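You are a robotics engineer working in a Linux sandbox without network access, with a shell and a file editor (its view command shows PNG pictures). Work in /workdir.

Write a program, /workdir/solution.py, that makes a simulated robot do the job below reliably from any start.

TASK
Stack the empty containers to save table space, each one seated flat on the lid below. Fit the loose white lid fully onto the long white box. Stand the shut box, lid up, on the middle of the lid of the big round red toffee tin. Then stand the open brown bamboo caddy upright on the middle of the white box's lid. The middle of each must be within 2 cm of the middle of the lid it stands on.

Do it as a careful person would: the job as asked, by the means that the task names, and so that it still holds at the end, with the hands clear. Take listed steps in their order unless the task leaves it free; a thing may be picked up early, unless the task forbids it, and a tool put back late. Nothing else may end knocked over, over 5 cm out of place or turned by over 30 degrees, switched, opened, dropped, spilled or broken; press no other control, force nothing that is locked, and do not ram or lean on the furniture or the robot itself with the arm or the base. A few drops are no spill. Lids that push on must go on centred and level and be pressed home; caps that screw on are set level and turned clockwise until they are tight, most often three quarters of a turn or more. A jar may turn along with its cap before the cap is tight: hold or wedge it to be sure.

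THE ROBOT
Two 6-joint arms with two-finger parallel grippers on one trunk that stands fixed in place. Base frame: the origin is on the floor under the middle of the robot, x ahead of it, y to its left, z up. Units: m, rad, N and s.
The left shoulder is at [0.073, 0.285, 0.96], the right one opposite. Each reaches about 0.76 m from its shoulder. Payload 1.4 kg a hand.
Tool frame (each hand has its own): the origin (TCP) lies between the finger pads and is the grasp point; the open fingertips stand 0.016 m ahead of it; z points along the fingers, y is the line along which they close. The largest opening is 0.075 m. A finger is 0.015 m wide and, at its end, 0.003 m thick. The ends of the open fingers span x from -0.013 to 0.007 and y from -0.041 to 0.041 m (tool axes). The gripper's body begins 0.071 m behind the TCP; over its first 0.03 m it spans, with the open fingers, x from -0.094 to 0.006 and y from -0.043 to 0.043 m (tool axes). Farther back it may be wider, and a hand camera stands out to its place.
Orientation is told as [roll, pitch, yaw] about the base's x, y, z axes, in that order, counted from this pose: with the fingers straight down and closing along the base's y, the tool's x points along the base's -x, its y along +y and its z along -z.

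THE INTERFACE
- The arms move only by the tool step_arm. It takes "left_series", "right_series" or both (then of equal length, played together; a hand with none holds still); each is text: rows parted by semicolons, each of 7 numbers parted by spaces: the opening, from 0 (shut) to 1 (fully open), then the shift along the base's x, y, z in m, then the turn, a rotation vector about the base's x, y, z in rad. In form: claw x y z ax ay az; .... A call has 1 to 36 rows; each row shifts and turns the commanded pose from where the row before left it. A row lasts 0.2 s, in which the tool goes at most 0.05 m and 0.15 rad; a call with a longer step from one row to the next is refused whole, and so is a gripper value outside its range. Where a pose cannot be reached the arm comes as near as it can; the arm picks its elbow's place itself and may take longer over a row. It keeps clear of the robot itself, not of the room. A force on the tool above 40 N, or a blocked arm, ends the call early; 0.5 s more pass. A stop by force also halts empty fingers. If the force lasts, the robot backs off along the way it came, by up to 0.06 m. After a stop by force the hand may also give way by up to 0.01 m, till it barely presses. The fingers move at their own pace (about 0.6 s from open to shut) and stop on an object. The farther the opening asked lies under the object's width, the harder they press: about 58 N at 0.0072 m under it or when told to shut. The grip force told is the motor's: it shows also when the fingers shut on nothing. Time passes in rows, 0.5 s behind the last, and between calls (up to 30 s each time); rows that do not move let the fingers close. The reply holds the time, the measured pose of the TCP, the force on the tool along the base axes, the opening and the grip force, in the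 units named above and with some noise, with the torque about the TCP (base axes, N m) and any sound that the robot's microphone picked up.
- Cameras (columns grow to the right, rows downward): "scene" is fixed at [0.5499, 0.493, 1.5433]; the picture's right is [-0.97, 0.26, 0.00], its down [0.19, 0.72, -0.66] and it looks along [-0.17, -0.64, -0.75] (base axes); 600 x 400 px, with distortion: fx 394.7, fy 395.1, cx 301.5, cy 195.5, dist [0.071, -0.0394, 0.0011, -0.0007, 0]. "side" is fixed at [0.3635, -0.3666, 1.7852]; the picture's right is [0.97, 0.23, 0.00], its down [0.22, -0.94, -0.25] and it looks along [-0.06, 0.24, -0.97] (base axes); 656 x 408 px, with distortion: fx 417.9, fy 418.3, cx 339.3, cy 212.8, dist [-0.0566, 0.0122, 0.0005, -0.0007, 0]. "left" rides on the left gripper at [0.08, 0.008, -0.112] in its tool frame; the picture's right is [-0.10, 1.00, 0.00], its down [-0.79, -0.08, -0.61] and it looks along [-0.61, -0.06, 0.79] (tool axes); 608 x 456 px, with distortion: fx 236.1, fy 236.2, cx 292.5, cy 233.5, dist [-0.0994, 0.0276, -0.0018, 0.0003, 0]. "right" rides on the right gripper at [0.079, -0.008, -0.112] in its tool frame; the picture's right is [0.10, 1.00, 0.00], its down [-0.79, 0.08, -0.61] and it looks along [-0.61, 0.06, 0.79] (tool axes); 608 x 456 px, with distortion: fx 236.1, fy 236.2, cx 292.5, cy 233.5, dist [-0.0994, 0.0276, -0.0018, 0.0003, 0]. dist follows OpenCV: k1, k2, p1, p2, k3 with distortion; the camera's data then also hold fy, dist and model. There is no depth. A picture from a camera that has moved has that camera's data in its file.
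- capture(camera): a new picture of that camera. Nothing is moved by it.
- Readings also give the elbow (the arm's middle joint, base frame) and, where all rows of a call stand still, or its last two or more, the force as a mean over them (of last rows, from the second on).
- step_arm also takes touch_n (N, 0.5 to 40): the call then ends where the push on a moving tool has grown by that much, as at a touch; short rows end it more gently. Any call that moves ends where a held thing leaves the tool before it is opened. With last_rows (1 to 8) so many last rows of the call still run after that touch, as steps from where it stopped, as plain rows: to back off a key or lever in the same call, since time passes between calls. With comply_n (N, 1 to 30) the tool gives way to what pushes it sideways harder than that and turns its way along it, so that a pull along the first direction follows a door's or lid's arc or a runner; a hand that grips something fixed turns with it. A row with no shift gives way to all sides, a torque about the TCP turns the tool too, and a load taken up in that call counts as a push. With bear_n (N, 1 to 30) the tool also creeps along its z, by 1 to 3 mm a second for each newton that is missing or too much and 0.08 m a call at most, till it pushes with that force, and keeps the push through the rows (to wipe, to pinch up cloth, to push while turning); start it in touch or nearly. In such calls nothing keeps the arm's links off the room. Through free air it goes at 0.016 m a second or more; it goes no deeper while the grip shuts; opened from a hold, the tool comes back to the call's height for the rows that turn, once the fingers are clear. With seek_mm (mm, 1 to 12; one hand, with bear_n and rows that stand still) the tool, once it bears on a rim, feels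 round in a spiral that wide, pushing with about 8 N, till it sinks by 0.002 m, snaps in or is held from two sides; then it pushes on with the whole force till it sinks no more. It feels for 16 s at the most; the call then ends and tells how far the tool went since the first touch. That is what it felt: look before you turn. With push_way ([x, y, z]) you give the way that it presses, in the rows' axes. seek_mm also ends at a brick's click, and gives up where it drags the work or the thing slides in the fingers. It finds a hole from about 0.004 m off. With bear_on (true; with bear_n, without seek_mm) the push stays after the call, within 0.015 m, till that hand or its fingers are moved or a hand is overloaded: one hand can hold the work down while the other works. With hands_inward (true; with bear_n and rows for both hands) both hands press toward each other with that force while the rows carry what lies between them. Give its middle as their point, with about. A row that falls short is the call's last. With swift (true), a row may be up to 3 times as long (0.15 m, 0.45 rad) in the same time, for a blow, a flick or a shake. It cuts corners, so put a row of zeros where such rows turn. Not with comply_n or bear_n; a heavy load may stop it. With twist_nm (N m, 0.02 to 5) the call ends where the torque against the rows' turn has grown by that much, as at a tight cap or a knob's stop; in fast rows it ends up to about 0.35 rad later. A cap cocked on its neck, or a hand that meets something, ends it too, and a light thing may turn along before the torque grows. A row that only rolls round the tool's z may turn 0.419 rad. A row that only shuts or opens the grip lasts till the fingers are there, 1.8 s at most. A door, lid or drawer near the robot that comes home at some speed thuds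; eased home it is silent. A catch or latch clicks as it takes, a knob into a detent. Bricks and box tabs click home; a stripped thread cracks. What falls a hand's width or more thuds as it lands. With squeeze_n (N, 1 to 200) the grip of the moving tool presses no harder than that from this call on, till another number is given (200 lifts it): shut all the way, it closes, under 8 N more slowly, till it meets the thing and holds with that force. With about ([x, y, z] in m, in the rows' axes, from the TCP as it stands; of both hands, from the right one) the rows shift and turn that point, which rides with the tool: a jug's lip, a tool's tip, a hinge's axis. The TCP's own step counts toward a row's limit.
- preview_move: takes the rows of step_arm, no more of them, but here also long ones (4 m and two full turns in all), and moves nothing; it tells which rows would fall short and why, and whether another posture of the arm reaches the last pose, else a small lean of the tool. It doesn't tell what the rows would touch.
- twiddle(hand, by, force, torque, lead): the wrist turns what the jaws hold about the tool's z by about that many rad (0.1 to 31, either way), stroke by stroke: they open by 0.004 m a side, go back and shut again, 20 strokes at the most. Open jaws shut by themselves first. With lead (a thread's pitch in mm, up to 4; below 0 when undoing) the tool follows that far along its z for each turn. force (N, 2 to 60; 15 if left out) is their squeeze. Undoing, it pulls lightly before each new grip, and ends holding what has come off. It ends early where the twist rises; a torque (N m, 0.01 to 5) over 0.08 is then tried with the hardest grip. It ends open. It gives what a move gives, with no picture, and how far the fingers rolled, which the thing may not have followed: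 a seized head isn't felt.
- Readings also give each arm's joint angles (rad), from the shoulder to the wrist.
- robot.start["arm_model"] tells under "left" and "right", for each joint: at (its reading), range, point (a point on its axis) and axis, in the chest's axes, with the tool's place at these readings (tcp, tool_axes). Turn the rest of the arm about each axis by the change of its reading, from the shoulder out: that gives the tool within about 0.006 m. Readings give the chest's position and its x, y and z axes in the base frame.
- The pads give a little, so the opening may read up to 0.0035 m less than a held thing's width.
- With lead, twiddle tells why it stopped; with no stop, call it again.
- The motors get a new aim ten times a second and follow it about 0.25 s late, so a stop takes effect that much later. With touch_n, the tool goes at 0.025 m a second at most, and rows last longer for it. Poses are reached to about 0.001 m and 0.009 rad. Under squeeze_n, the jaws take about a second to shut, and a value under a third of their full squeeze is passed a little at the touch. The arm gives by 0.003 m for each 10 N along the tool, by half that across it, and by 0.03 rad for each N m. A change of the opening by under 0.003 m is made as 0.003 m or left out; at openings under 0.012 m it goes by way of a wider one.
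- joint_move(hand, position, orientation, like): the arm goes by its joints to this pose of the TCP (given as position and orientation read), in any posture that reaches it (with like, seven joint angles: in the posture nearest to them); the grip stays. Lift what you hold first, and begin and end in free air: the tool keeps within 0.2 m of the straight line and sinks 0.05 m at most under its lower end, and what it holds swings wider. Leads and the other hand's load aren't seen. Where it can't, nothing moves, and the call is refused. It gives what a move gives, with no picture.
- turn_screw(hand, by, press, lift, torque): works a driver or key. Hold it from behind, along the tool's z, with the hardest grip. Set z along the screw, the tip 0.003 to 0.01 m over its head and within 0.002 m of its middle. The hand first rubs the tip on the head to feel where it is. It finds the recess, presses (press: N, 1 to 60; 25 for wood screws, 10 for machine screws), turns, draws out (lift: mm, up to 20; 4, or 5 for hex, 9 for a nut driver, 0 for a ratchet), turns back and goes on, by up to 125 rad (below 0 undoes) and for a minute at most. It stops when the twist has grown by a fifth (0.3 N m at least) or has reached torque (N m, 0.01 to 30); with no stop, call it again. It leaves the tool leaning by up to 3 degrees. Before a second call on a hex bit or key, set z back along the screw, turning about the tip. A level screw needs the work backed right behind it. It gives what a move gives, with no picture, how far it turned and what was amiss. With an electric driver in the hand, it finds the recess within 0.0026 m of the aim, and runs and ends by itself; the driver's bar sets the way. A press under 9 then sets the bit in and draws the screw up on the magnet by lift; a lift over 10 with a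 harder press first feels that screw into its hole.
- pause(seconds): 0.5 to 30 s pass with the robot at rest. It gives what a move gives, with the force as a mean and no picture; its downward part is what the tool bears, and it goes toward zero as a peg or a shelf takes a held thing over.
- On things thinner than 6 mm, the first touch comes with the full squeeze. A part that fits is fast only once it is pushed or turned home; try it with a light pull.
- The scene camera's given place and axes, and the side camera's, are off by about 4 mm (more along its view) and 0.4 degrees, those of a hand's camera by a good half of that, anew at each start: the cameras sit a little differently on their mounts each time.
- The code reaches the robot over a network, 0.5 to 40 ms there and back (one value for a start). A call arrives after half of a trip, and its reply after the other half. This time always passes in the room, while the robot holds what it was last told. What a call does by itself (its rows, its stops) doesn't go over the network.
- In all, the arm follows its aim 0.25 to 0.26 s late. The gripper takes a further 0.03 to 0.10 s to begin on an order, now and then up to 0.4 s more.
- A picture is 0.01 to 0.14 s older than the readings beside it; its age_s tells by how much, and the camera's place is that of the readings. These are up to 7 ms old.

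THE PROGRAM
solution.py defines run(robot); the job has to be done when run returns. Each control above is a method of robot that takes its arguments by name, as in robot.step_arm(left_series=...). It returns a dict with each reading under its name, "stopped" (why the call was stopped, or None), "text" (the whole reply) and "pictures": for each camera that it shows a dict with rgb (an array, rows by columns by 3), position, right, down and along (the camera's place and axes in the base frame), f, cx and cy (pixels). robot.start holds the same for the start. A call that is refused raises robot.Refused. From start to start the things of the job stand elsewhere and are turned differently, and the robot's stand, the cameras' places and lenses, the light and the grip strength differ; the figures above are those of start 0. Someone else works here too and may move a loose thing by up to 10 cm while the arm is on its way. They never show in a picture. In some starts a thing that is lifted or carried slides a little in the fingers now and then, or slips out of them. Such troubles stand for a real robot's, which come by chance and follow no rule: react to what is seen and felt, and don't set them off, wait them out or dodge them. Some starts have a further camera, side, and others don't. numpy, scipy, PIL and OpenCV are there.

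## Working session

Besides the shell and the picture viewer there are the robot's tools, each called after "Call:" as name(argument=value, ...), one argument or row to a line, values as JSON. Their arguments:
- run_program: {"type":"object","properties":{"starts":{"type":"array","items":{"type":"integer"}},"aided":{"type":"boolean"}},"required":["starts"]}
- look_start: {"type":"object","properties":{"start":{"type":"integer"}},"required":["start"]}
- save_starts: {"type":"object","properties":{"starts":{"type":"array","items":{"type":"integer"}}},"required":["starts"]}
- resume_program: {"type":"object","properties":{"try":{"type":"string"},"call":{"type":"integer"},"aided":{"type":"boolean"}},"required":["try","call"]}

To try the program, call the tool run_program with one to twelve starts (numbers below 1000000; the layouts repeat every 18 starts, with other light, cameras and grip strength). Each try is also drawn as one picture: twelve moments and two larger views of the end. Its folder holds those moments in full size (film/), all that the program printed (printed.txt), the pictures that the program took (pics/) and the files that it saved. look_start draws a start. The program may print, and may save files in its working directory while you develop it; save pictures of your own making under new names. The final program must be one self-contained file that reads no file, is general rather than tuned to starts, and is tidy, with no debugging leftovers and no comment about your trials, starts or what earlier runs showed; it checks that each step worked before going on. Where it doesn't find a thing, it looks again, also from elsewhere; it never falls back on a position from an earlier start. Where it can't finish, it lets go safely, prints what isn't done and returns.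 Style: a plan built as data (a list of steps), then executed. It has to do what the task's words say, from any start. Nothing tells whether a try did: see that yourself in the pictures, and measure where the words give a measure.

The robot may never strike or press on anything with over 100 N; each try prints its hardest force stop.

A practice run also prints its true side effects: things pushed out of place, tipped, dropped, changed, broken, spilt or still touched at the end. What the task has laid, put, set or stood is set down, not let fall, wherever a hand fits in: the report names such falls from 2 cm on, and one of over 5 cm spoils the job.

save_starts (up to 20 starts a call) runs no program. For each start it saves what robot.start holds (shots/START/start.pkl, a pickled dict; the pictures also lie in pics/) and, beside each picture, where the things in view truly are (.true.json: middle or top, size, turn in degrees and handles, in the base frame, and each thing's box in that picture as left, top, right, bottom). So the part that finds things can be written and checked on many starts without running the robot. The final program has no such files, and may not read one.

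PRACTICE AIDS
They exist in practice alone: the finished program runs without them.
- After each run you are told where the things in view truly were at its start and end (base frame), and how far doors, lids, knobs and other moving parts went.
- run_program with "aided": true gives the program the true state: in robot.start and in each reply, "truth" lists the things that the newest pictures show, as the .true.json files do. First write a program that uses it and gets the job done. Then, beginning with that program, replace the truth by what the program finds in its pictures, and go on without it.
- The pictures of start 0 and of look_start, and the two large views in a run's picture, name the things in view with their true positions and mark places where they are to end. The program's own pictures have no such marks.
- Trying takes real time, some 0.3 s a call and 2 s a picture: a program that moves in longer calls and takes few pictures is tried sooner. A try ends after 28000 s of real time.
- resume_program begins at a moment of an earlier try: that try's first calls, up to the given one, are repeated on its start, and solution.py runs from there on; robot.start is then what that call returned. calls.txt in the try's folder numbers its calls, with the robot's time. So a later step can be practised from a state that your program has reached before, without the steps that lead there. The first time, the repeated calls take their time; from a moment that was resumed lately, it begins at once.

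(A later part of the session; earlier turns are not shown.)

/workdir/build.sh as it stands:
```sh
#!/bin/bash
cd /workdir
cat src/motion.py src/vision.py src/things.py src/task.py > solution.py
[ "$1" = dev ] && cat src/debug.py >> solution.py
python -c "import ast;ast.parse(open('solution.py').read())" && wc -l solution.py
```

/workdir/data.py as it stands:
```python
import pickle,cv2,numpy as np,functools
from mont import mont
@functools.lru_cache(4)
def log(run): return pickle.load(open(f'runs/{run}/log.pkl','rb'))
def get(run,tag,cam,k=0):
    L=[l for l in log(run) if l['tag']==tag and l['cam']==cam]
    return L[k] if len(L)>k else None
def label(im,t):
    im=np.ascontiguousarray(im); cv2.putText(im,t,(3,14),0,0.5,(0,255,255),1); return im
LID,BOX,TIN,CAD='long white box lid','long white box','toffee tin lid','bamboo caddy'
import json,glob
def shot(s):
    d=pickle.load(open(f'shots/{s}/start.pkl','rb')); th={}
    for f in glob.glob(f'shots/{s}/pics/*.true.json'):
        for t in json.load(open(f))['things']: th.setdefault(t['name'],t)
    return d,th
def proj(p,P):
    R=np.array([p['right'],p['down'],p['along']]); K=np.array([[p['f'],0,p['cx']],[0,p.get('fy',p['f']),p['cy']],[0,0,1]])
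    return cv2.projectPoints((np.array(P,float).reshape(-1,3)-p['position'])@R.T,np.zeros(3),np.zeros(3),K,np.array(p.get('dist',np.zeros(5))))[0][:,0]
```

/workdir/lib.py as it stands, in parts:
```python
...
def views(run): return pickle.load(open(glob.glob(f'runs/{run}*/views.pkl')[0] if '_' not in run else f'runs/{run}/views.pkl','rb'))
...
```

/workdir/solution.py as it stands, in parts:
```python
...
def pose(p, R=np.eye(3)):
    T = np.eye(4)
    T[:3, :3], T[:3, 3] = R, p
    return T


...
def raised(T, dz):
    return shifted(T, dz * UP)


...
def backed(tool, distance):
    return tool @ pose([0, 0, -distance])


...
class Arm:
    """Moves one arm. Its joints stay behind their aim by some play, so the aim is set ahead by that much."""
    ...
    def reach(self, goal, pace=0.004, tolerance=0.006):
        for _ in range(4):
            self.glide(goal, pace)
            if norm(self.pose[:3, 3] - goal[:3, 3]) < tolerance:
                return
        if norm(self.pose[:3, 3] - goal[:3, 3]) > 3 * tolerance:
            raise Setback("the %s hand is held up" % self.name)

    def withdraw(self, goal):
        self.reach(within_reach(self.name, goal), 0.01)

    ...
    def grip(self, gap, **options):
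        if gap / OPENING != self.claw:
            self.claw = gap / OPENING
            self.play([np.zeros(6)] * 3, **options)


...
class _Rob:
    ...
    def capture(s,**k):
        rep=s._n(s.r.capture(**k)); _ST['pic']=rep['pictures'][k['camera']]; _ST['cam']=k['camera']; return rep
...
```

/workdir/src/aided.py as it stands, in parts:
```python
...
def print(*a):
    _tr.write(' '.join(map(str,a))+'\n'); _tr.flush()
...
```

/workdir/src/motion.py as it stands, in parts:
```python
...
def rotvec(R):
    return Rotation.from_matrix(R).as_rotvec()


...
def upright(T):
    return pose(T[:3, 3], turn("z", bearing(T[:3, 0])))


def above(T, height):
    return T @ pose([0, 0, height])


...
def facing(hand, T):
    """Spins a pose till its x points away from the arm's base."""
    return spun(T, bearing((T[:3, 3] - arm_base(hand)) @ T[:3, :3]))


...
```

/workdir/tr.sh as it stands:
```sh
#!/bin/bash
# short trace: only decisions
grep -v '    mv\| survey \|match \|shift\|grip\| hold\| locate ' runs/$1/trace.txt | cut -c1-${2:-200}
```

```bash
cd /workdir && grep -v '    mv\|grip' runs/022_start13/trace.txt | sed -n 1,32p | cut -c1-150; echo; grep -v '    mv\|grip\| survey ' runs/022_start2/trace.txt | sed -n 1,26p | cut -c1-150; for s in 2 0 11 12 5; do echo == $s; ./tr.sh 022_start$s 130 | grep -v 'TRI\|SURVEY\|lower True\|END\|NoneType'; done
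```

```text
  5.6   #0 scene survey tin g0.82 [553.2 -55.2 744.9] y0.5 t0.2 d  TRUE [550. -50. 820.] y-90 t0
  5.6   #1 side survey tin g0.94 [550.5 -49.9 749.3] y5.2 t0.1 d  TRUE [550. -50. 820.] y-90 t0
  5.6   #2 left survey tin g0.79 [550.9 -77.8 748.1] y-1.0 t1.8 d  TRUE [550. -50. 820.] y-90 t0
  5.6   #3 right survey tin g1.00 [571.3 -26.5 752. ] y0.0 t3.8 d  TRUE [550. -50. 820.] y-90 t0
  5.6   #0 scene survey caddy g0.72 [340.5  85.5 752.4] y0.6 t0.2 d  TRUE [334.  88. 818.] y-99 t0
  5.6   #1 side survey caddy g0.81 [333.1  88.4 748.9] y1.0 t0.2 d  TRUE [334.  88. 818.] y-99 t0
  5.6   #2 left survey caddy g0.81 [331.1  72.1 745.2] y3.0 t1.1 d  TRUE [334.  88. 818.] y-99 t0
  5.6   #3 right survey caddy g0.54 [338.6 101.8 747.9] y-0.4 t1.6 d  TRUE [334.  88. 818.] y-99 t0
  5.6   #0 scene survey box g0.80 [ 514.7 -237.7  748.7] y89.7 t0.1 d  TRUE [ 510. -233.  776.] y-90 t0
  5.6   #1 side survey box g0.83 [ 511.4 -231.4  750. ] y90.0 t0.0 d  TRUE [ 510. -233.  776.] y-90 t0
  5.6   #3 right survey box g0.75 [ 525.4 -223.9  756.2] y91.5 t1.3 d  TRUE [ 510. -233.  776.] y-90 t0
  5.6   #0 scene survey lid g1.00 [ 374.3 -234.4  748.8] y89.9 t0.1 d  TRUE [ 370. -230.  759.] y-90 t0
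  5.6   #1 side survey lid g1.00 [ 370.8 -229.7  750.1] y90.5 t0.0 d  TRUE [ 370. -230.  759.] y-90 t0
  5.6   #2 left survey lid g0.69 [ 676.  -215.8  748.8] y88.0 t1.8 d  TRUE [ 370. -230.  759.] y-90 t0
  5.6   #3 right survey lid g1.00 [ 381.8 -226.9  755. ] y91.6 t1.9 d  TRUE [ 370. -230.  759.] y-90 t0
  5.6 SURVEY None {'tin': '[550.5 -49.9 749.3] y5.2 t0.1', 'caddy': '[333.1  88.4 748.9] y1.0 t0.2', 'box': '[ 511.4 -231.4  750. ] y90.0 t0.0', 'lid'
  5.6 PLAN lid right lean 0 y0.000 [ 374.3 -234.4  748.8] y-90.1 t0.0 -> [ 511.4 -231.4  845. ] y-90.0 t0.0 margins 0.42 [0.39, 0.43]
 16.2   #4 right locate lid g1.00 [ 374.2 -223.9  753.6] y-88.1 t2.7 d [-0.1 10.5  4.8] TRUE [ 370. -230.  759.] y-90 t0
 18.1   #5 right locate lid g1.00 [ 371.1 -225.9  752.9] y-88.2 t2.8 d [-3.2 -2.  -0.7] TRUE [ 370. -230.  759.] y-90 t0
 20.8   #6 right locate lid g0.53 [ 370.3 -251.3  751.8] y91.9 t2.7 d [ -0.7 -25.4  -1.1] TRUE [ 370. -230.  759.] y-90 t0
 24.8 PLAN lid right lean 0 y0.000 [ 370.3 -251.3  751.8] y-88.1 t0.0 -> [ 511.4 -231.4  845. ] y-90.0 t0.0 margins 0.51 [0.39, 0.43]
 25.7   #7 right locate lid g0.98 [ 373.6 -226.5  754.5] y-88.2 t2.8 d [ 3.3 24.9  2.7] TRUE [ 370. -230.  759.] y-90 t0
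 27.9   #8 right locate lid g1.00 [ 370.9 -224.7  753.1] y-88.1 t2.8 d [-2.8  1.8 -1.4] TRUE [ 370. -230.  759.] y-90 t0
 30.5   #9 right locate lid g0.52 [ 370.3 -254.9  751.7] y-88.2 t2.4 d [ -0.5 -30.2  -1.4] TRUE [ 370. -230.  759.] y-90 t0
 34.6 PLAN lid right lean 0 y0.000 [ 370.3 -254.9  751.7] y-88.2 t0.0 -> [ 511.4 -231.4  845. ] y-90.0 t0.0 margins 0.52 [0.39, 0.43]
 35.7   #10 right locate lid g1.00 [ 373.6 -226.8  754.8] y-88.3 t2.8 d [ 3.3 28.1  3.1] TRUE [ 370. -230.  759.] y-90 t0
 37.9   #11 right locate lid g1.00 [ 370.9 -225.2  752.9] y-88.2 t2.7 d [-2.7  1.6 -1.8] TRUE [ 370. -230.  759.] y-90 t0
 40.5   #12 right locate lid g0.52 [ 370.4 -254.4  751.4] y-88.1 t2.2 d [ -0.5 -29.1  -1.6] TRUE [ 370. -230.  759.] y-90 t0
 44.5 PLAN lid right lean 0 y0.000 [ 370.4 -254.4  751.4] y-88.1 t0.0 -> [ 511.4 -231.4  845. ] y-90.0 t0.0 margins 0.52 [0.39, 0.43]
 45.6   #13 right locate lid g1.00 [ 374.  -226.6  754.6] y-88.2 t2.9 d [ 3.5 27.7  3.2] TRUE [ 370. -230.  759.] y-90 t0
 47.7   #14 right locate lid g1.00 [ 371.  -225.1  752.9] y-88.1 t2.8 d [-3.   1.5 -1.6] TRUE [ 370. -230.  759.] y-90 t0
 50.4   #15 right locate lid g0.54 [ 370.3 -248.6  751.9] y-88.2 t2.7 d [ -0.7 -23.5  -1. ] TRUE [ 370. -230.  759.] y-90 t0

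  5.5 SURVEY None {'tin': '[552.7 -50.9 749.2] y6.6 t0.0', 'caddy': '[404.9 165.9 750.5] y3.1 t0.1', 'box': '[ 448.2 -399.1  749.1] y89.5 t0.1', 'lid'
  5.5 PLAN lid right lean 0 y0.000 [ 372.  -231.1  750.8] y-89.9 t0.0 -> [ 448.2 -399.1  844.1] y-90.5 t0.0 margins 0.41 [0.5, 0.69]
 16.0   #4 right locate lid g1.00 [ 365.9 -226.   750.8] y-94.5 t2.6 d [-6.1  5.  -0.1] TRUE [ 370. -230.  759.] y-90 t0
 18.2   #5 right locate lid g1.00 [ 368.5 -230.7  749.6] y-94.8 t3.3 d [ 2.6 -4.6 -1.1] TRUE [ 370. -230.  759.] y-90 t0
 20.9   #6 right locate lid g0.55 [ 368.6 -261.9  748.8] y-94.6 t3.8 d [  0.2 -31.2  -0.8] TRUE [ 370. -230.  759.] y-90 t0
 24.9 PLAN lid right lean 0 y0.000 [ 368.6 -261.9  748.8] y-94.6 t0.0 -> [ 448.2 -399.1  844.1] y-90.5 t0.0 margins 0.43 [0.5, 0.69]
 26.1   #7 right locate lid g1.00 [ 369.6 -225.9  753.1] y-94.7 t3.1 d [ 1.  36.   4.2] TRUE [ 370. -230.  759.] y-90 t0
 28.2   #8 right locate lid g1.00 [ 368.5 -228.9  750.3] y-94.5 t3.7 d [-1.1 -3.  -2.8] TRUE [ 370. -230.  759.] y-90 t0
 30.8   #9 right locate lid g0.53 [ 369.  -255.1  749.5] y-94.8 t3.8 d [  0.5 -26.2  -0.8] TRUE [ 370. -230.  759.] y-90 t0
 35.0 PLAN lid right lean 0 y0.000 [ 369.  -255.1  749.5] y-94.8 t0.0 -> [ 448.2 -399.1  844.1] y-90.5 t0.0 margins 0.40 [0.5, 0.69]
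 36.1   #10 right locate lid g1.00 [ 368.7 -226.   752.1] y-94.7 t2.7 d [-0.3 29.1  2.6] TRUE [ 370. -230.  759.] y-90 t0
 38.3   #11 right locate lid g0.99 [ 368.8 -228.4  750.1] y-94.4 t3.6 d [ 0.1 -2.4 -2. ] TRUE [ 370. -230.  759.] y-90 t0
 41.1   #12 right locate lid g0.53 [ 368.8 -254.1  749.5] y-94.9 t4.3 d [  0.  -25.7  -0.6] TRUE [ 370. -230.  759.] y-90 t0
 45.2 PLAN lid right lean 0 y0.000 [ 368.8 -254.1  749.5] y-94.9 t0.0 -> [ 448.2 -399.1  844.1] y-90.5 t0.0 margins 0.40 [0.5, 0.69]
 46.4   #13 right locate lid g1.00 [ 368.4 -225.5  752.2] y-94.4 t3.1 d [-0.4 28.6  2.7] TRUE [ 370. -230.  759.] y-90 t0
 48.6   #14 right locate lid g1.00 [ 368.6 -228.3  750.9] y-94.5 t3.8 d [ 0.3 -2.9 -1.4] TRUE [ 370. -230.  759.] y-90 t0
 51.1   #15 right locate lid g0.53 [ 368.6 -256.7  749.6] y-94.8 t3.8 d [  0.  -28.4  -1.2] TRUE [ 370. -230.  759.] y-90 t0
 55.1 LETGO : the lid does not stay in its place
 61.3 SURVEY None {'tin': '[552.7 -50.9 749.3] y5.9 t0.0', 'caddy': '[403.6 165.9 749.4] y2.5 t0.1', 'box': '[ 448.  -399.5  748.6] y89.4 t0.1', 'lid'
 61.3 PLAN lid right lean 0 y0.000 [ 372.  -230.8  750.8] y-89.9 t0.0 -> [ 448.  -399.5  843.6] y-90.6 t0.0 margins 0.41 [0.5, 0.7]
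 71.5   #20 right locate lid g1.00 [ 366.1 -225.6  750.9] y85.7 t2.9 d [-5.9  5.1  0.1] TRUE [ 370. -230.  759.] y-90 t0
 73.6   #21 right locate lid g1.00 [ 368.8 -230.5  749.8] y-94.7 t3.6 d [ 2.7 -4.9 -1.2] TRUE [ 370. -230.  759.] y-90 t0
 74.6   #22 right locate lid g1.00 [ 369.3 -229.8  751.1] y-94.9 t4.0 d [0.6 0.7 1.3] TRUE [ 370. -230.  759.] y-90 t0
 77.2   #23 right locate lid g0.55 [ 373.6 -194.9  752.2] y-94.8 t4.2 d [ 4.3 34.8  1.2] TRUE [ 370. -230.  759.] y-90 t0
 81.4 PLAN lid right lean 0 y0.000 [ 373.6 -194.9  752.2] y85.2 t0.0 -> [ 448.  -399.5  843.6] y89.4 t0.0 margins 0.95 [0.36, 0.36]
 89.1   #24 right locate lid g1.00 [ 353.1 -235.5  750. ] y85.5 t2.0 d [-20.5 -40.5  -2.2] TRUE [ 370. -230.  759.] y-90 t0
== 2
  5.5 PLAN lid right lean 0 y0.000 [ 372.  -231.1  750.8] y-89.9 t0.0 -> [ 448.2 -399.1  844.1] y-90.5 t0.0 margins 0.41 [0.5, 0.6
 24.9 PLAN lid right lean 0 y0.000 [ 368.6 -261.9  748.8] y-94.6 t0.0 -> [ 448.2 -399.1  844.1] y-90.5 t0.0 margins 0.43 [0.5, 0.6
 35.0 PLAN lid right lean 0 y0.000 [ 369.  -255.1  749.5] y-94.8 t0.0 -> [ 448.2 -399.1  844.1] y-90.5 t0.0 margins 0.40 [0.5, 0.6
 45.2 PLAN lid right lean 0 y0.000 [ 368.8 -254.1  749.5] y-94.9 t0.0 -> [ 448.2 -399.1  844.1] y-90.5 t0.0 margins 0.40 [0.5, 0.6
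 55.1 LETGO : the lid does not stay in its place
 61.3 PLAN lid right lean 0 y0.000 [ 372.  -230.8  750.8] y-89.9 t0.0 -> [ 448.  -399.5  843.6] y-90.6 t0.0 margins 0.41 [0.5, 0.7
 81.4 PLAN lid right lean 0 y0.000 [ 373.6 -194.9  752.2] y85.2 t0.0 -> [ 448.  -399.5  843.6] y89.4 t0.0 margins 0.95 [0.36, 0.36
 90.9 PLAN lid right lean 0 y0.000 [ 353.1 -235.5  750. ] y85.5 t0.0 -> [ 448.  -399.5  843.6] y89.4 t0.0 margins 0.80 [0.36, 0.36
134.9 HOOK False depth vs first look 8.9
161.8 HOOK False depth vs first look 9.3
186.8 HOOK True depth vs first look 9.7
192.5 PLAN shut box right lean 0 y0.000 [ 456.2 -369.4  751. ] y88.1 t0.0 -> [ 456.2 -369.4  751. ] y88.1 t0.0 margins 0.46 [0.46]
217.7 !! ['heard: snap'] None
220.3 PLAN shut box right lean 30 y0.000 [ 457.9 -371.7  750.3] y-91.9 t0.0 -> [552.7 -50.9 863.3] y26.8 t0.0 margins 0.53 [0.38, 
276.4 INSPECT {'shut box': '[2.  2.5 1.1] y29.1 t0.1'} TRUE [ 2.  3. 35.] [-144.  225.   -2.]
276.4 PLAN caddy right lean 45 y-0.043 [403.6 165.9 749.4] y47.5 t0.0 -> [545.9 -61.  911.1] y26.2 t0.0 margins 0.80 [0.39, 0.59]
337.9 INSPECT {'shut box': '[2.  2.5 1.1] y29.1 t0.1', 'caddy': '[ 3.2  3.6 58.8] y30.1 t0.4'} TRUE [ 3.  4. 35.] [  3.   3. 131.]
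== 0
  5.7 PLAN lid right lean 0 y0.000 [ 311.8 -244.3  750.6] y90.7 t0.0 -> [ 457.  -379.   843.9] y89.7 t0.0 margins 0.35 [0.41, 0.41
 50.6 HOOK True depth vs first look 14.6
 57.8 PLAN shut box right lean 0 y0.000 [ 464.7 -384.2  755.8] y89.3 t0.0 -> [ 464.7 -384.2  755.8] y89.3 t0.0 margins 0.40 [0.4]
 75.4 !! ['heard: snap'] None
 80.6 PLAN shut box right lean 20 y0.000 [ 465.3 -383.9  755.2] y-90.8 t0.0 -> [501.8 -43.9 863.3] y30.1 t0.0 margins 0.65 [0.35, 
138.6 INSPECT {'shut box': '[4.9 1.3 1.6] y31.8 t0.0'} TRUE [ 4.  1. 35.] [-44. 275.  -2.]
138.6 PLAN caddy left lean 50 y0.043 [459.1 233.6 748.8] y-22.6 t0.0 -> [497.1 -60.  918.8] y-39.5 t0.0 margins 0.54 [0.36, 0.55]
166.4 LETGO : the caddy cannot be brought that far
189.8 INSPECT {'shut box': '[3.5 0.9 0.9] y31.9 t0.0'} TRUE [ 4.  1. 35.] [-42. 271.  -2.]
189.8 PLAN caddy left lean 50 y-0.043 [460.  231.2 747.5] y-7.5 t0.0 -> [495.8 -60.1 918.4] y-39.6 t0.0 margins 0.40 [0.37, 0.56]
245.2 INSPECT {'shut box': '[3.5 0.9 0.9] y31.9 t0.0', 'caddy': '[ 8.7 -2.9 57.1] y34.7 t0.2'} TRUE [ 7. -1. 35.] [  8.  -3. 132.]
== 11
  5.1 PLAN lid right lean 0 y0.000 [ 365.6 -130.3  750.2] y90.1 t0.0 -> [ 502.6 -162.   842.9] y89.9 t0.0 margins 0.90 [0.29, 0.49
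 52.2 HOOK True depth vs first look 13.7
 59.8 PLAN shut box right lean 25 y0.000 [ 513.  -155.5  757.4] y-91.5 t0.0 -> [ 568.  -156.9  757.4] y-91.5 t0.0 margins 0.98 [0.
 89.0 PLAN shut box right lean 0 y0.000 [ 478.1 -142.4  753.5] y-91.3 t0.0 -> [ 478.1 -142.4  753.5] y-91.3 t0.0 margins 0.20 [0.2
114.8 !! ['heard: snap'] None
118.7 PLAN shut box right lean 40 y0.000 [ 478.3 -146.8  753.5] y88.4 t0.0 -> [546.3  51.2 862.3] y35.8 t0.0 margins 0.77 [0.35, 0
169.1 INSPECT {'shut box': '[2.  3.6 1.7] y37.4 t0.1'} TRUE [ 2.  6. 35.] [-163.  183.   -2.]
169.1 PLAN caddy left lean 50 y0.043 [379.5 228.4 741.5] y-63.0 t0.0 -> [550.4  55.6 922.5] y-26.5 t0.0 margins 0.71 [0.49, 0.68]
222.2 INSPECT {'shut box': '[2.  3.6 1.7] y37.4 t0.1', 'caddy': '[ 0.5  3.6 57. ] y32.1 t0.2'} TRUE [ 7.  3. 35.] [  0.   6. 131.]
== 12
  5.3 PLAN lid right lean 0 y0.000 [ 314.2 -192.4  750.4] y90.2 t0.0 -> [ 418.  -265.6  843.8] y90.3 t0.0 margins 0.60 [0.6, 0.7]
 50.5 HOOK False depth vs first look 4.5
 79.1 !! ['heard: snap'] None
 79.1 HOOK True depth vs first look 19.8
 85.8 PLAN shut box right lean 25 y0.000 [ 434.4 -242.6  752.7] y89.5 t0.0 -> [494.1  -9.9 862.6] y33.8 t0.0 margins 0.58 [0.45, 0
126.7 INSPECT {'shut box': '[ 4.4  1.6 -1.3] y35.2 t0.0'} TRUE [ 5.  4. 35.] [-58. 254.  -2.]
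126.7 PLAN caddy left lean 45 y0.043 [434.  243.5 748.3] y-22.1 t0.0 -> [499.4  -6.4 919.8] y-34.9 t0.0 margins 0.50 [0.39, 0.59]
136.7 PLAN caddy left lean 45 y-0.043 [480.5 219.1 740.1] y-22.1 t0.0 -> [499.4  -6.4 919.8] y-34.9 t0.0 margins 0.68 [0.39, 0.59]
184.7 INSPECT {'shut box': '[ 4.4  1.6 -1.3] y35.2 t0.0', 'caddy': '[17.3  9.9 56.5] y26.8 t0.2'} TRUE [ 7.  2. 35.] [ 17.  11. 13
184.7 PLAN caddy right lean 45 y-0.043 [511.4   1.8 884.8] y11.8 t0.0 -> [498.6  -6.5 916. ] y33.8 t0.0 margins 0.61 [0.47, 0.68]
229.1 INSPECT {'shut box': '[ 4.4  1.6 -1.3] y35.2 t0.0', 'caddy': '[ 6.5  1.3 56.6] y33.3 t0.4'} TRUE [10.  4. 35.] [  7.   2. 13
== 5
  5.3 PLAN lid right lean 0 y0.000 [ 372.6 -174.   750.8] y90.3 t0.0 -> [ 495.7 -350.5  843.3] y90.0 t0.0 margins 0.94 [0.45, 0.47
 54.1 HOOK True depth vs first look 18.2
 61.0 PLAN shut box right lean 0 y0.000 [ 505.8 -357.   758.8] y88.0 t0.0 -> [ 505.8 -357.   758.8] y88.0 t0.0 margins 0.49 [0.49]
 81.3 !! ['heard: snap'] None
 84.0 PLAN shut box right lean 35 y0.000 [ 503.2 -354.6  757.1] y-91.9 t0.0 -> [551.    9.4 859.8] y32.2 t0.0 margins 0.44 [0.34, 
144.1 INSPECT {'shut box': '[ 8.9 -1.   2.6] y34.8 t0.1'} TRUE [ 6.  2. 35.] [-19. 211.  -2.]
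144.1 PLAN caddy left lean 55 y-0.043 [533.  223.3 748.5] y-13.1 t0.0 -> [566.2   2.9 927.9] y-30.4 t0.0 margins 0.83 [0.35, 0.53]
173.0 !! [] stopped in row 8 (left hand): the held thing left the tool; the commanded pose is now the measured one
173.0 LETGO : stopped in row 8 (left hand): the held thing left the tool; the commanded pose is now the measured one
186.0 INSPECT {'shut box': '[ 5.6  0.2 -0.1] y34.7 t0.1'} TRUE [ 6.  2. 35.] [-12. 147.  -2.]
186.0 PLAN caddy left lean 55 y0.043 [538.2 151.4 749. ] y-21.1 t0.0 -> [556.6  10.6 913.4] y-30.2 t0.0 margins 1.12 [0.53, 0.71]
238.9 INSPECT {'shut box': '[ 5.6  0.2 -0.1] y34.7 t0.1', 'caddy': '[ 7.6 -0.6 58.8] y32.3 t0.1'} TRUE [ 7.  2. 35.] [  6.   1. 13
```

```bash
cd /workdir && python vv.py 022_start13 3 400 5 6 6m 2 022_start2/6 23; grep -v '    mv\|grip' runs/022_start0/trace.txt | sed -n '/PLAN caddy/,/LETGO/p' | head -32 | cut -c1-150
```

```text
138.6 PLAN caddy left lean 50 y0.043 [459.1 233.6 748.8] y-22.6 t0.0 -> [497.1 -60.  918.8] y-39.5 t0.0 margins 0.54 [0.36, 0.55]
145.1   #25 left locate caddy g0.83 [452.  219.4 743.9] y-22.6 t2.7 d [ -7.1 -14.2  -4.9] TRUE [456. 225. 818.] y141 t0
147.1   #26 left locate caddy g0.79 [452.  219.1 745.6] y-22.1 t2.4 d [-0.  -0.3  1.7] TRUE [456. 225. 818.] y141 t0
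149.6   #27 left locate caddy g0.65 [452.5 218.5 746.7] y-23.4 t2.4 d [ 0.5 -0.6  1.1] TRUE [456. 225. 818.] y141 t0
150.7   #28 left locate caddy g0.71 [451.8 218.1 747.3] y-24.2 t2.5 d [-0.7 -0.4  0.6] TRUE [456. 225. 818.] y141 t0
151.5   #29 left locate caddy g0.71 [451.9 219.3 747.1] y-23.1 t2.5 d [ 0.1  1.2 -0.2] TRUE [456. 225. 818.] y141 t0
152.4   #30 left locate caddy g0.72 [452.  220.3 746.6] y-24.2 t2.4 d [ 0.2  1.  -0.5] TRUE [456. 225. 818.] y141 t0
162.8   #31 left match caddy g0.66 [465.5 211.6 766.2] y-22.8 t7.9 d [ 16.5 -10.4  -0.2] TRUE [460. 222. 837.] y145 t7
162.8   hold caddy [ 84.1 -47.3  89.9] [ 2.3 41.9 -0.5] gap 0.0063
166.4 LETGO : the caddy cannot be brought that far
189.8 PLAN caddy left lean 50 y-0.043 [460.  231.2 747.5] y-7.5 t0.0 -> [495.8 -60.1 918.4] y-39.6 t0.0 margins 0.40 [0.37, 0.56]
198.6   #36 left locate caddy g0.77 [454.7 219.6 742. ] y-5.3 t1.8 d [ -5.3 -11.6  -5.5] TRUE [458. 221. 818.] y145 t0
200.7   #37 left locate caddy g0.74 [453.8 218.9 744.2] y-6.4 t1.9 d [-0.9 -0.7  2.1] TRUE [458. 221. 818.] y145 t0
202.9   #38 left locate caddy g0.68 [454.2 217.7 744.7] y-8.4 t1.8 d [ 0.4 -1.2  0.5] TRUE [458. 221. 818.] y145 t0
213.2   #39 left match caddy g0.70 [448.8 218.6 761.8] y-7.4 t1.4 d [0.8 0.6 0.5] TRUE [453. 222. 834.] y145 t1
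213.2   hold caddy [97.2 41.5 76.7] [-0.6 49.3  0. ] gap 0.0077
222.3   #40 left match caddy g0.70 [493.6 -58.3 910.3] y-39.1 t2.1 d [-0.4  0.5 -0.3] TRUE [501. -59. 981.] y113 t1
222.3   hold caddy [97.8 41.6 76.4] [-0.8 49.6  0. ] gap 0.0073
224.4   #41 scene locate tin g0.69 [492.3 -61.5 748.9] y4.0 t0.1 d [-0.2 -0.3 -0.6] TRUE [500. -50. 820.] y-90 t0
224.4   #42 side locate tin g0.54 [501.6 -41.2 748.7] y0.4 t0.0 d [ 9.1 20.1 -0.9] TRUE [500. -50. 820.] y-90 t0
224.4   #43 right locate tin g0.82 [521.7 -41.6 743.1] y0.9 t2.3 d [29.2 19.6 -6.4] TRUE [500. -50. 820.] y-90 t0
224.4   #41 scene locate caddy g0.76 [494.7 -66.1 915.5] y26.5 t0.1 d [-1.  -5.7 -2.3] TRUE [501. -59. 981.] y113 t1
224.4   #42 side locate caddy g0.63 [502.  -53.6 916.4] y32.4 t0.1 d [ -3.2 -13.4  -1.1] TRUE [501. -59. 981.] y113 t1
224.4   #43 right locate caddy g0.74 [513.2 -55.7 913.9] y31.5 t2.3 d [ -5.5 -13.    1.9] TRUE [501. -59. 981.] y113 t1
224.4   TRI caddy [ 2.  -9.1 86.5] y26.5 t0.2 TRUE [ 4.  1. 35.] [  1.  -9. 161.]
226.7   #44 left match caddy g0.70 [495.6 -47.7 911.9] y-38.7 t2.2 d [-0.  -0.3  0.1] TRUE [501. -49. 981.] y113 t1
226.7   hold caddy [97.6 41.4 76.5] [-0.5 49.7 -0. ] gap 0.0073
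226.7   #45 scene locate tin g0.69 [492.4 -61.9 748.4] y3.9 t0.1 d [ 0.  -0.4 -0.6] TRUE [500. -50. 820.] y-90 t0
226.7   #46 side locate tin g0.54 [501.7 -41.  748.2] y-0.0 t0.0 d [ 9.4 20.5 -0.7] TRUE [500. -50. 820.] y-90 t0
226.7   #47 right locate tin g0.83 [521.4 -41.8 743.2] y0.7 t2.3 d [29.1 19.7 -5.7] TRUE [500. -50. 820.] y-90 t0
226.7   #45 scene locate caddy g0.71 [495.3 -57.3 914.5] y33.5 t0.1 d [-0.4  3.5 -2.8] TRUE [501. -49. 981.] y113 t1
226.7   #46 side locate caddy g0.65 [503.  -43.9 916.1] y34.4 t0.2 d [-2.3 -3.8 -1. ] TRUE [501. -49. 981.] y113 t1
```

View /workdir/view/a.png

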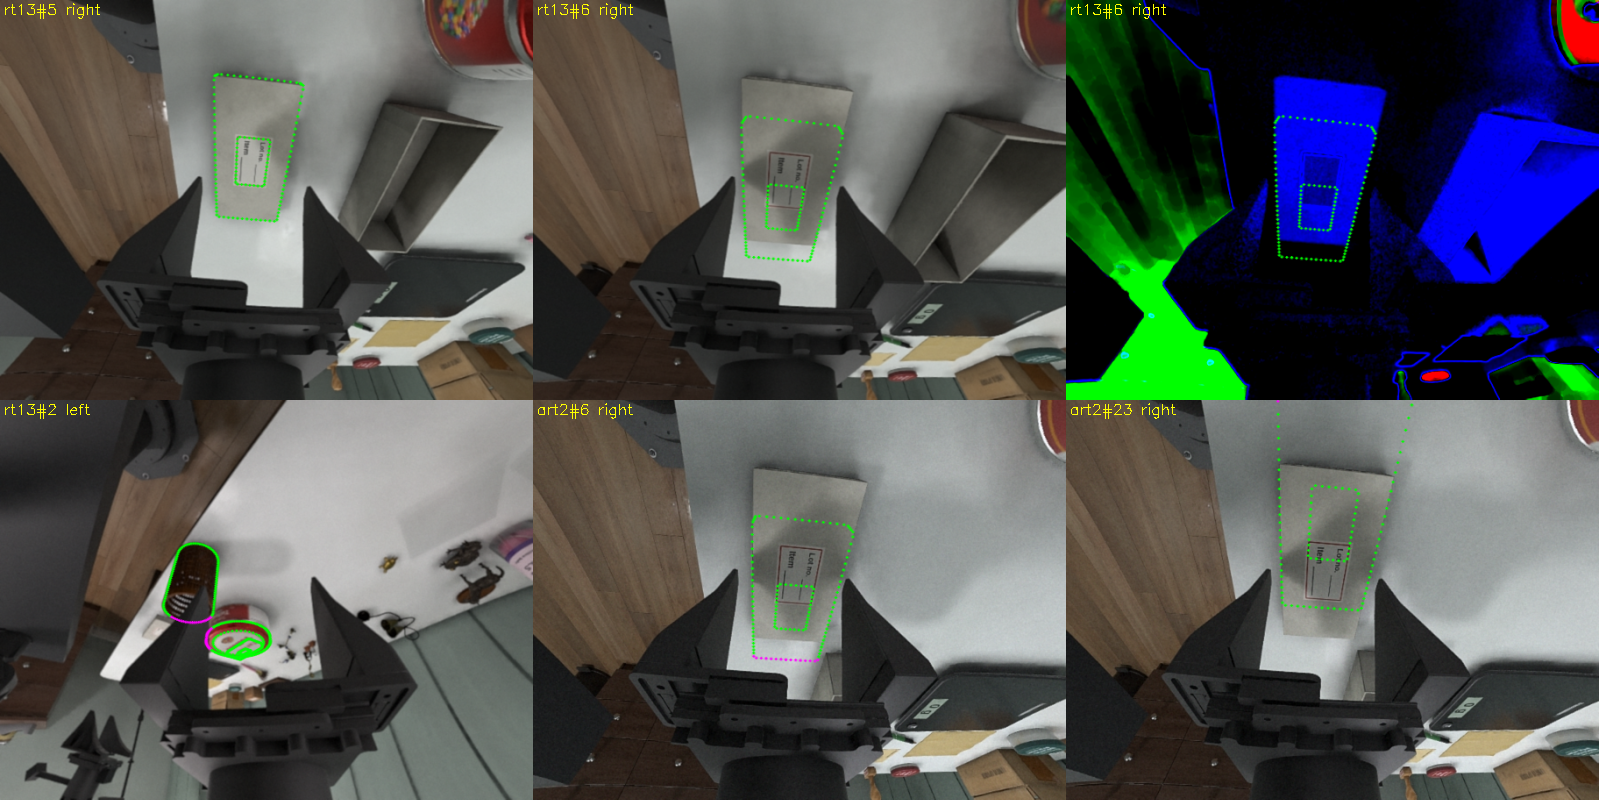

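```bash
cd /workdir && cat > s9.py <<'E'
from lib import *
import sys
for run in sys.argv[1:]:
  box=None
  for i,L in enumerate(views(run)):
    F=L['fits']
    if len(F)>=2 and F[0]['kind']=='lid' and F[1]['kind']=='box':
        m=[f for f in F[1:] if f['what']=='match']
        box=max(m,key=lambda f:f['grade'])['T'] if m else None
    elif len(F)==1 and F[0]['kind']=='lid' and F[0]['what']=='match' and box is not None:
        r=inv(box)@F[0]['T']; t=L['truth']; 
        print(run[-7:],i,'g%.2f'%F[0]['grade'],'depth %.1f'%(52-r[2,3]*1e3),'xy',r[:2,3]*1e3,'rot',np.degrees(rotvec(r[:3,:3])),'TRUE depth %.0f'%(1e3*(t[NB]['centre'][2]+.026-t[NL]['centre'][2]+.009)),'d',1e3*np.subtract(t[NL]['centre'],t[NB]['centre'])[:2],'tilt',t[NL]['tilt'],t[NB]['tilt'],'yaw',t[NL]['yaw']-t[NB]['yaw']); box=None
E
python s9.py $(ls runs | grep '^02[12]'); grep -v 'grip\|locate' runs/022_start12/trace.txt | sed -n '/^136.7 PLAN/,/^184.7 INSP/p' | tail -32 | cut -c1-130
```

```text
start14 12 g0.74 depth 10.5 xy [ 4.4 -8.5] rot [1.2 0.6 0.2] TRUE depth 16 d [2. 0.] tilt 3 3 yaw 0.0
start17 11 g0.88 depth 16.4 xy [  3.1 -10.9] rot [ 0.2  0.9 -0.3] TRUE depth 17 d [0. 0.] tilt 1 1 yaw 0.0
_start4 16 g0.63 depth 15.3 xy [ 3.6 -7.6] rot [ 1.1  0.8 -0.1] TRUE depth 16 d [ 0. -1.] tilt 2 2 yaw 0.0
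_start6 12 g0.73 depth 18.6 xy [  7.  -11.6] rot [-1.2  0.2  0.2] TRUE depth 16 d [0. 0.] tilt 1 0 yaw 0.0
_start7 12 g0.76 depth 15.0 xy [  4.9 -11.1] rot [-1.   0.6  0.6] TRUE depth 16 d [ 0. -1.] tilt 1 0 yaw 1.0
_start8 29 g0.85 depth 37.3 xy [152.7  92.8] rot [-1.2 -0.9  0.2] TRUE depth 34 d [-103.  147.] tilt 0 0 yaw 0.0
_start0 10 g0.80 depth 14.4 xy [ 5.8 -9. ] rot [-0.3  0.1  0. ] TRUE depth 15 d [1. 0.] tilt 2 1 yaw 0.0
start10 12 g0.64 depth 11.2 xy [  5.2 -10.1] rot [0.3 0.2 0.3] TRUE depth 17 d [1. 0.] tilt 1 1 yaw 0.0
start11 11 g0.64 depth 13.7 xy [  7.3 -10.3] rot [0.3 0.3 0.6] TRUE depth 15 d [1. 1.] tilt 2 2 yaw 0.0
start12 11 g0.76 depth 3.9 xy [ 6.5 -9.2] rot [-0.3  0.1  0. ] TRUE depth -0 d [7. 0.] tilt 1 0 yaw -1.0
start12 14 g0.74 depth 18.9 xy [ 5.6 -9.3] rot [-0.8  0.   0.4] TRUE depth 16 d [0. 0.] tilt 1 0 yaw 0.0
start15 12 g0.00 depth 15.1 xy [8.4 7.5] rot [ 1.2 -0.  -0.1] TRUE depth 16 d [0. 0.] tilt 1 0 yaw 0.0
start16 12 g0.79 depth 15.9 xy [  6.4 -13. ] rot [-1.1  0.4 -0. ] TRUE depth 16 d [-1.  0.] tilt 0 0 yaw 0.0
_start2 33 g0.64 depth 9.8 xy [ 5.8 -6.8] rot [0.3 0.3 0.4] TRUE depth 15 d [1. 0.] tilt 2 2 yaw 0.0
_start2 37 g0.62 depth 9.9 xy [ 7.1 -8.9] rot [-0.3  0.   0.5] TRUE depth 15 d [0. 0.] tilt 1 0 yaw 0.0
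_start2 41 g0.65 depth 10.6 xy [ 7.4 -6.1] rot [-0.5  0.1  0.4] TRUE depth 15 d [0. 0.] tilt 1 0 yaw 0.0
_start5 12 g0.92 depth 16.7 xy [ 6.1 -4. ] rot [-0.2  0.7 -0.1] TRUE depth 15 d [ 1. -1.] tilt 0 0 yaw 0.0
_start8 11 g0.50 depth -3.7 xy [  5.9 -11.1] rot [3.1 1.8 0.3] TRUE depth -6 d [14.  5.] tilt 3 0 yaw 1.0
_start8 15 g0.77 depth 19.2 xy [ 6.1 -7.5] rot [-0.4 -0.3  0.3] TRUE depth 16 d [0. 0.] tilt 0 0 yaw 0.0
_start9 10 g0.88 depth 15.6 xy [  6.5 -10.3] rot [0.2 0.3 0.6] TRUE depth 16 d [0. 0.] tilt 0 0 yaw 0.0
143.0     mv l c116 [474.6 157.6 919.2] err [ 3.1 -2.4  4. ] f [-6.5  2.9  0.5] 
144.0     mv l c118 [475.6 158.1 920.6] err [ 4.  -1.3  4.8] f [-3.7  1.6  0.1] 
146.0     mv l c120 [467.9 161.5 910.2] err [-3.6  1.2 -5.6] f [-1.9 -0.6  1. ] 
147.0     mv l c122 [468.4 160.3 911.6] err [-3.3  0.3 -4.1] f [-2.9  0.2 -0.3] 
148.5     mv l c124 [473.6 159.  903.3] err [ 1.8 -1.1  3.7] f [0.4 0.1 1.5] 
150.2     mv l c125 [472.4 159.5 879.2] err [ 0.6 -0.6 -0.4] f [-1.  -0.7  2.8] 
151.1     mv l c126 [471.5 159.6 873.5] err [-0.3 -0.5 -1.1] f [-1.4  0.2  2. ] 
155.5     mv l c128 [469.9 160.5 887.9] err [-1.4  0.8 -5.2] f [ 0.4 -0.2 -3.7] 
155.5   #33 left match caddy g0.59 [497.3 211.5 772.1] y-23.0 t6.7 d [ 9.1 -5.4  2.5] TRUE [484. 201. 833.] y-163 t4
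155.5   hold caddy [80.7 46.7 89.8] [-0.8 42.5  1. ] gap 0.0063
159.3     mv l c130 [ 469.4  160.6 1042.5] err [-0.5  0.1  1.5] f [-3.4  0.4 -3.4] 
163.4     mv l c131 [ 466.8  -50.1 1042.4] err [0.6 1.2 0.4] f [-5.9  5.9 -5.1] 
163.4   #34 left match caddy g0.75 [500.7  -5.1 924.4] y-34.9 t7.0 d [ 1.2  0.1 -1.1] TRUE [486. -10. 985.] y-175 t2
163.4   hold caddy [80.7 47.4 91.3] [-2.  40.6  1.5] gap 0.0063
165.7     mv r c133 [ 307.9 -129.9 1091.4] err [-4.6  0.7  1.4] f [0.3 0.1 0.1] 
165.7   TRI caddy [-12.3 -10.1  89.4] y37.0 t0.1 TRUE [ 5.  4. 35.] [-14. -10. 165.]
167.8     mv l c137 [ 485.3  -41.2 1041.3] err [ 1.2  0.2 -0.2] f [-9.3  8.2 -8.2] 
167.8   #38 left match caddy g0.75 [513.6   4.5 922. ] y-33.5 t5.4 d [0.1 0.1 0. ] TRUE [500.  -3. 983.] y-174 t1
167.8   hold caddy [80.7 47.5 91.3] [-2.1 40.6  1.5] gap 0.0063
167.8   TRI caddy [ 1.4 -3.1 89.3] y39.1 t0.2 TRUE [ 5.  4. 35.] [  0.  -3. 163.]
170.3     mv l c142 [ 485.9  -38.6 1011.3] err [-1.7 -1.3 -4.3] f [ 7.  -6.9  2.9] 
171.2     mv l c143 [ 488.2  -36.4 1014.3] err [ 0.6  0.9 -1.3] f [ 4.6 -4.8  0.8] 
172.1     mv l c144 [ 488.3  -36.6 1011.3] err [ 0.1 -0.2  0. ] f [ 5.5 -4.4  1.1] T
173.0     mv l c145 [ 489.2  -35.9 1009.8] err [1.  0.5 1.5] f [ 4.3 -3.7  1.6] T
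174.1     mv l c146 [ 488.8  -38.1 1008.9] err [ 0.6 -1.7  3.6] f [ 4.3 -3.7  5.8] T
174.1   lower True z 1008.9
175.0     mv l c147 [ 490.6  -37.2 1009.7] err [1.8 0.9 0.8] f [ 5.4 -5.7  3.9] 
179.2     mv l c149 [ 491.6  -37.9 1061.3] err [0.3 0.4 5.2] f [-5.6  5.8 -3.3] 
181.2     mv l c150 [ 451.   -10.9 1098.9] err [1.4 0.5 1.7] f [ 4.  -4.   2.7] 
184.7     mv l c151 [ 300.8  302.6 1019.8] err [ 0.8  2.6 -0.2] f [ 3.  -0.4  2.6] 
184.7   TRI caddy [17.3  9.9 56.5] y26.8 t0.2 TRUE [ 7.  2. 35.] [ 17.  11. 131.]
184.7 INSPECT {'shut box': '[ 4.4  1.6 -1.3] y35.2 t0.0', 'caddy': '[17.3  9.9 56.5] y26.8 t0.2'} TRUE [ 7.  2. 35.] [ 17.  11. 13
```

```bash
cd /workdir && sed -n 144,151p runs/022_start12/calls.txt | cut -c1-200; cat > exp_rel.py <<'E'

def _run(robot):
    hand=Arm(robot,'left'); hand.claw=0.0
    def state(tag):
        robot.capture(camera='scene'); r=robot.capture(camera='left'); t=_ST['truth']['bamboo caddy']
        cv2.imwrite('rel_%s.png'%tag,r['pictures']['left']['rgb'][:,:,::-1])
        print(tag,'gap %.4f tilt %s'%(hand.gap,t['tilt']),t['centre'],_ST['truth']['long white box']['centre'],hand.pose[:3,3]*1e3,hand.force)
    state('0down'); hand.grip(0.04); state('1open')
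    hand.reach(raised(hand.pose,0.02)); state('2up'); hand.reach(raised(hand.pose,0.026)); state('3up'); hand.withdraw(backed(hand.pose,0.05)); state('4back')
E
./build.sh dev && cat exp_rel.py >> solution.py
```

```text
144 172.1 s step_arm
145 173.0 s step_arm
146 174.1 s step_arm
147 175.0 s step_arm
148 176.3 s step_arm
149 179.2 s step_arm
150 181.2 s step_arm
151 184.7 s step_arm
1044 solution.py
```

Call:
resume_program(
  try="022_start12",
  call=147,
  aided=true,
)

```text
start 12: the program ran to its end; ended at 182 s after 14 calls; force stops 0; side effects: none; picture: runs/023_start12/film.png
truly, at the start (base frame, m): long white box middle [0.415, -0.264, 0.776], turned -90.0 degrees; toffee tin lid middle [0.5, 0.0, 0.82], turned -90.0 degrees; bamboo caddy middle [0.442, 0.254, 0.818], turned -159.0 degrees; long white box lid middle [0.32, -0.18, 0.759], turned -90.0 degrees; toffee tin middle [0.5, 0.0, 0.788], turned -90.0 degrees; postal scale tare button middle [0.544, -0.435, 0.769], slid to -0.0 (shut 0.0, open 0.002); postal scale middle [0.63, -0.38, 0.759], turned -90.0 degrees; pen middle [0.565, -0.525, 0.755], turned -30.0 degrees
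truly, at the end (base frame, m): long white box middle [0.507, 0.002, 0.855], turned -144.0 degrees; toffee tin lid middle [0.5, 0.0, 0.82], turned -90.0 degrees; bamboo caddy middle [0.517, 0.011, 0.951], turned -179.0 degrees; long white box lid middle [0.507, 0.002, 0.874], turned -144.0 degrees; toffee tin middle [0.5, 0.0, 0.788], turned -90.0 degrees; tiny chain bell middle [0.675, 0.067, 0.756], turned to 0.0 degrees (shut 0.0, open 360.0); small chain bell middle [0.726, -0.031, 0.756], turned to -0.2 degrees (shut 0.0, open 360.0); tiny string bell middle [0.663, 0.204, 0.761], turned to 0.1 degrees (shut 0.0, open 360.0)
truly, parts that move: postal scale tare button slides from 0 (shut) to 2 (open) mm: -0 at the start, -0 to -0 on the way, -0 at the end; tiny chain bell turns from 0 (shut) to 360 (open) degrees: 0 at the start, 0 to 0 on the way, 0 at the end; small chain bell turns from 0 (shut) to 360 (open) degrees: -0.2 at the start, -0.2 to -0.2 on the way, -0.2 at the end; medium chain bell turns from 0 (shut) to 360 (open) degrees: -1.3 at the start, -1.3 to -1.3 on the way, -1.3 at the end; large chain bell turns from 0 (shut) to 360 (open) degrees: 0.3 at the start, 0.3 to 0.3 on the way, 0.3 at the end; tiny string bell turns from 0 (shut) to 360 (open) degrees: 0.1 at the start, 0.1 to 0.1 on the way, 0.1 at the end; mini cow bell clip jaw turns from 0 (shut) to 32 (open) degrees: -0 at the start, -0 to -0 on the way, -0 at the end; mini cow bell clip jaw turns from 0 (shut) to 32 (open) degrees: -0 at the start, -0 to -0 on the way, -0 at the end
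0down gap 0.0063 tilt 0 [0.507, 0.001, 0.951] [0.507, 0.002, 0.855] [ 490.5  -37.3 1009.5] [ 5.5 -6.1  2.9]
1open gap 0.0403 tilt 0 [0.517, 0.011, 0.951] [0.507, 0.002, 0.855] [ 491.2  -38.2 1010.3] [ 0.7 -1.2  0.9]
2up gap 0.0403 tilt 0 [0.517, 0.011, 0.951] [0.507, 0.002, 0.855] [ 492.7  -38.9 1032. ] [-5.6  5.1 -2.8]
3up gap 0.0403 tilt 0 [0.517, 0.011, 0.951] [0.507, 0.002, 0.855] [ 492.5  -38.1 1058.5] [-9.6  9.1 -6.9]
4back gap 0.0403 tilt 0 [0.517, 0.011, 0.951] [0.507, 0.002, 0.855] [ 448.6   -9.5 1092.2] [ 6.4 -5.9  4.9]
```

```bash
cd /workdir && python - <<'E'
import cv2,numpy as np
ims=[cv2.imread(f'runs/023_start12/rel_{t}.png') for t in ('0down','1open','3up')]
cv2.imwrite('view/a.png',np.hstack([cv2.resize(i[:330,130:470],None,fx=1.4,fy=1.4) for i in ims]))
E
```

```text
(no output)
```

View /workdir/view/a.png

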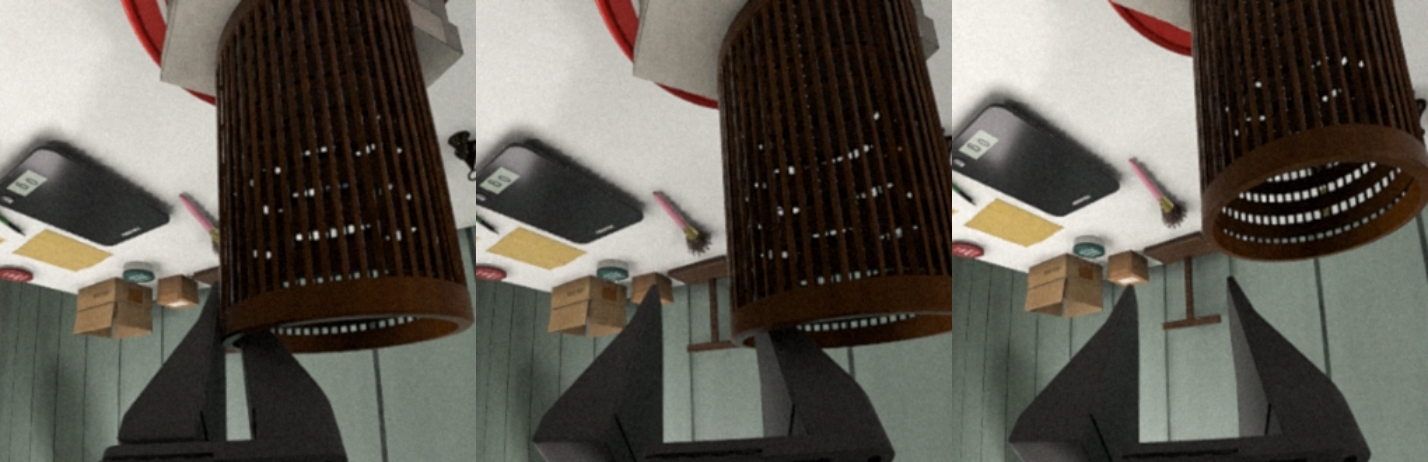

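```bash
cd /workdir && cat > s10.py <<'E'
from lib import *
import sys
for run in sys.argv[1:]:
  V=views(run); last=None
  for i,L in enumerate(V):
    F=L['fits']
    if len(F)==2 and F[0]['kind']=='shut box' and F[1]['kind']=='tin': last=i
  if last is None: continue
  L=V[last]; F=L['fits']; seat=facing('right',above(F[1]['T'],.079)); R=upright(seat)[:3,:3]
  b=(inv(seat)@F[0]['T'])[:3,3]*1e3
  tr=lambda L:(np.subtract(L['truth'][NB]['centre'],L['truth'][NT]['centre'])-[0,0,.035])@R*1e3
  print(run[-7:],'g%.2f'%F[1]['grade'],'believed',b,'true',tr(L),'after',tr(V[last+2]),'end',tr(V[-1]))
E
python s10.py $(ls runs | grep '^02[12]')
```

```text
start14 g0.45 believed [ 1.2  0.6 35.2] true [ 4.5 -0.2 36. ] after [ 4.9 -1.5  0. ] end [ 4.4 -2.4  0. ]
start17 g0.53 believed [ 0.6  1.6 33.3] true [ 3.2  1.7 32. ] after [9.  2.1 0. ] end [11.1 -2.4  0. ]
_start4 g0.53 believed [ 0.  -0.7 31.7] true [ 4.5  0.1 29. ] after [6.2 1.5 0. ] end [7.1 1.1 0. ]
_start6 g0.55 believed [-0.6  0.7 34.9] true [ 2.8  0.3 33. ] after [7.  0.8 0. ] end [7.  0.8 0. ]
_start7 g0.60 believed [ 1.5 -2.1 37.5] true [ 4.5  0.  35. ] after [4.  3.6 0. ] end [5.4 4.  0. ]
_start0 g0.60 believed [ 0.1  0.6 36.2] true [ 3.6  0.2 33. ] after [ 4.  -1.1  0. ] end [ 5.6 -4.4  0. ]
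start10 g0.57 believed [-3.7 -0.9 37. ] true [ 0.3 -1.4 35. ] after [ 7.5 -1.1  0. ] end [ 7.5 -1.1  0. ]
start11 g0.51 believed [ 2.1  1.1 33.4] true [ 4.8  1.5 33. ] after [5.1 3.7 0. ] end [ 7.4 -1.7  0. ]
start12 g0.60 believed [ 0.4  1.5 33.9] true [ 3.3  1.3 32. ] after [6.4 0.5 0. ] end [10.5 -2.3  0. ]
start15 g0.58 believed [-0.9  0.3 33.8] true [ 2.2 -0.2 32. ] after [6.9 1.6 0. ] end [7.7 1.1 0. ]
start16 g0.49 believed [-0.3  1.2 34.4] true [ 3.4  1.3 34. ] after [6.7 2.6 0. ] end [7.  1.2 0. ]
_start2 g0.48 believed [ 1.6 -1.6 33.1] true [ 4.9  0.9 31. ] after [3.1 1.8 0. ] end [4.5 2.3 0. ]
_start5 g0.55 believed [-4.3 -1.2 21.8] true [-0.2 -2.2 21. ] after [ 6.1 -1.5  0. ] end [ 7. -2.  0.]
_start8 g0.53 believed [-1.3  2.5 31.4] true [ 2.4  2.  30. ] after [ 3.9 -1.3  0. ] end [ 9.7 -1.4  0. ]
_start9 g0.54 believed [-3.7 -2.2 33.4] true [ 1.6 -1.2 32. ] after [5.6 0.9 0. ] end [6.2 1.7 0. ]
```

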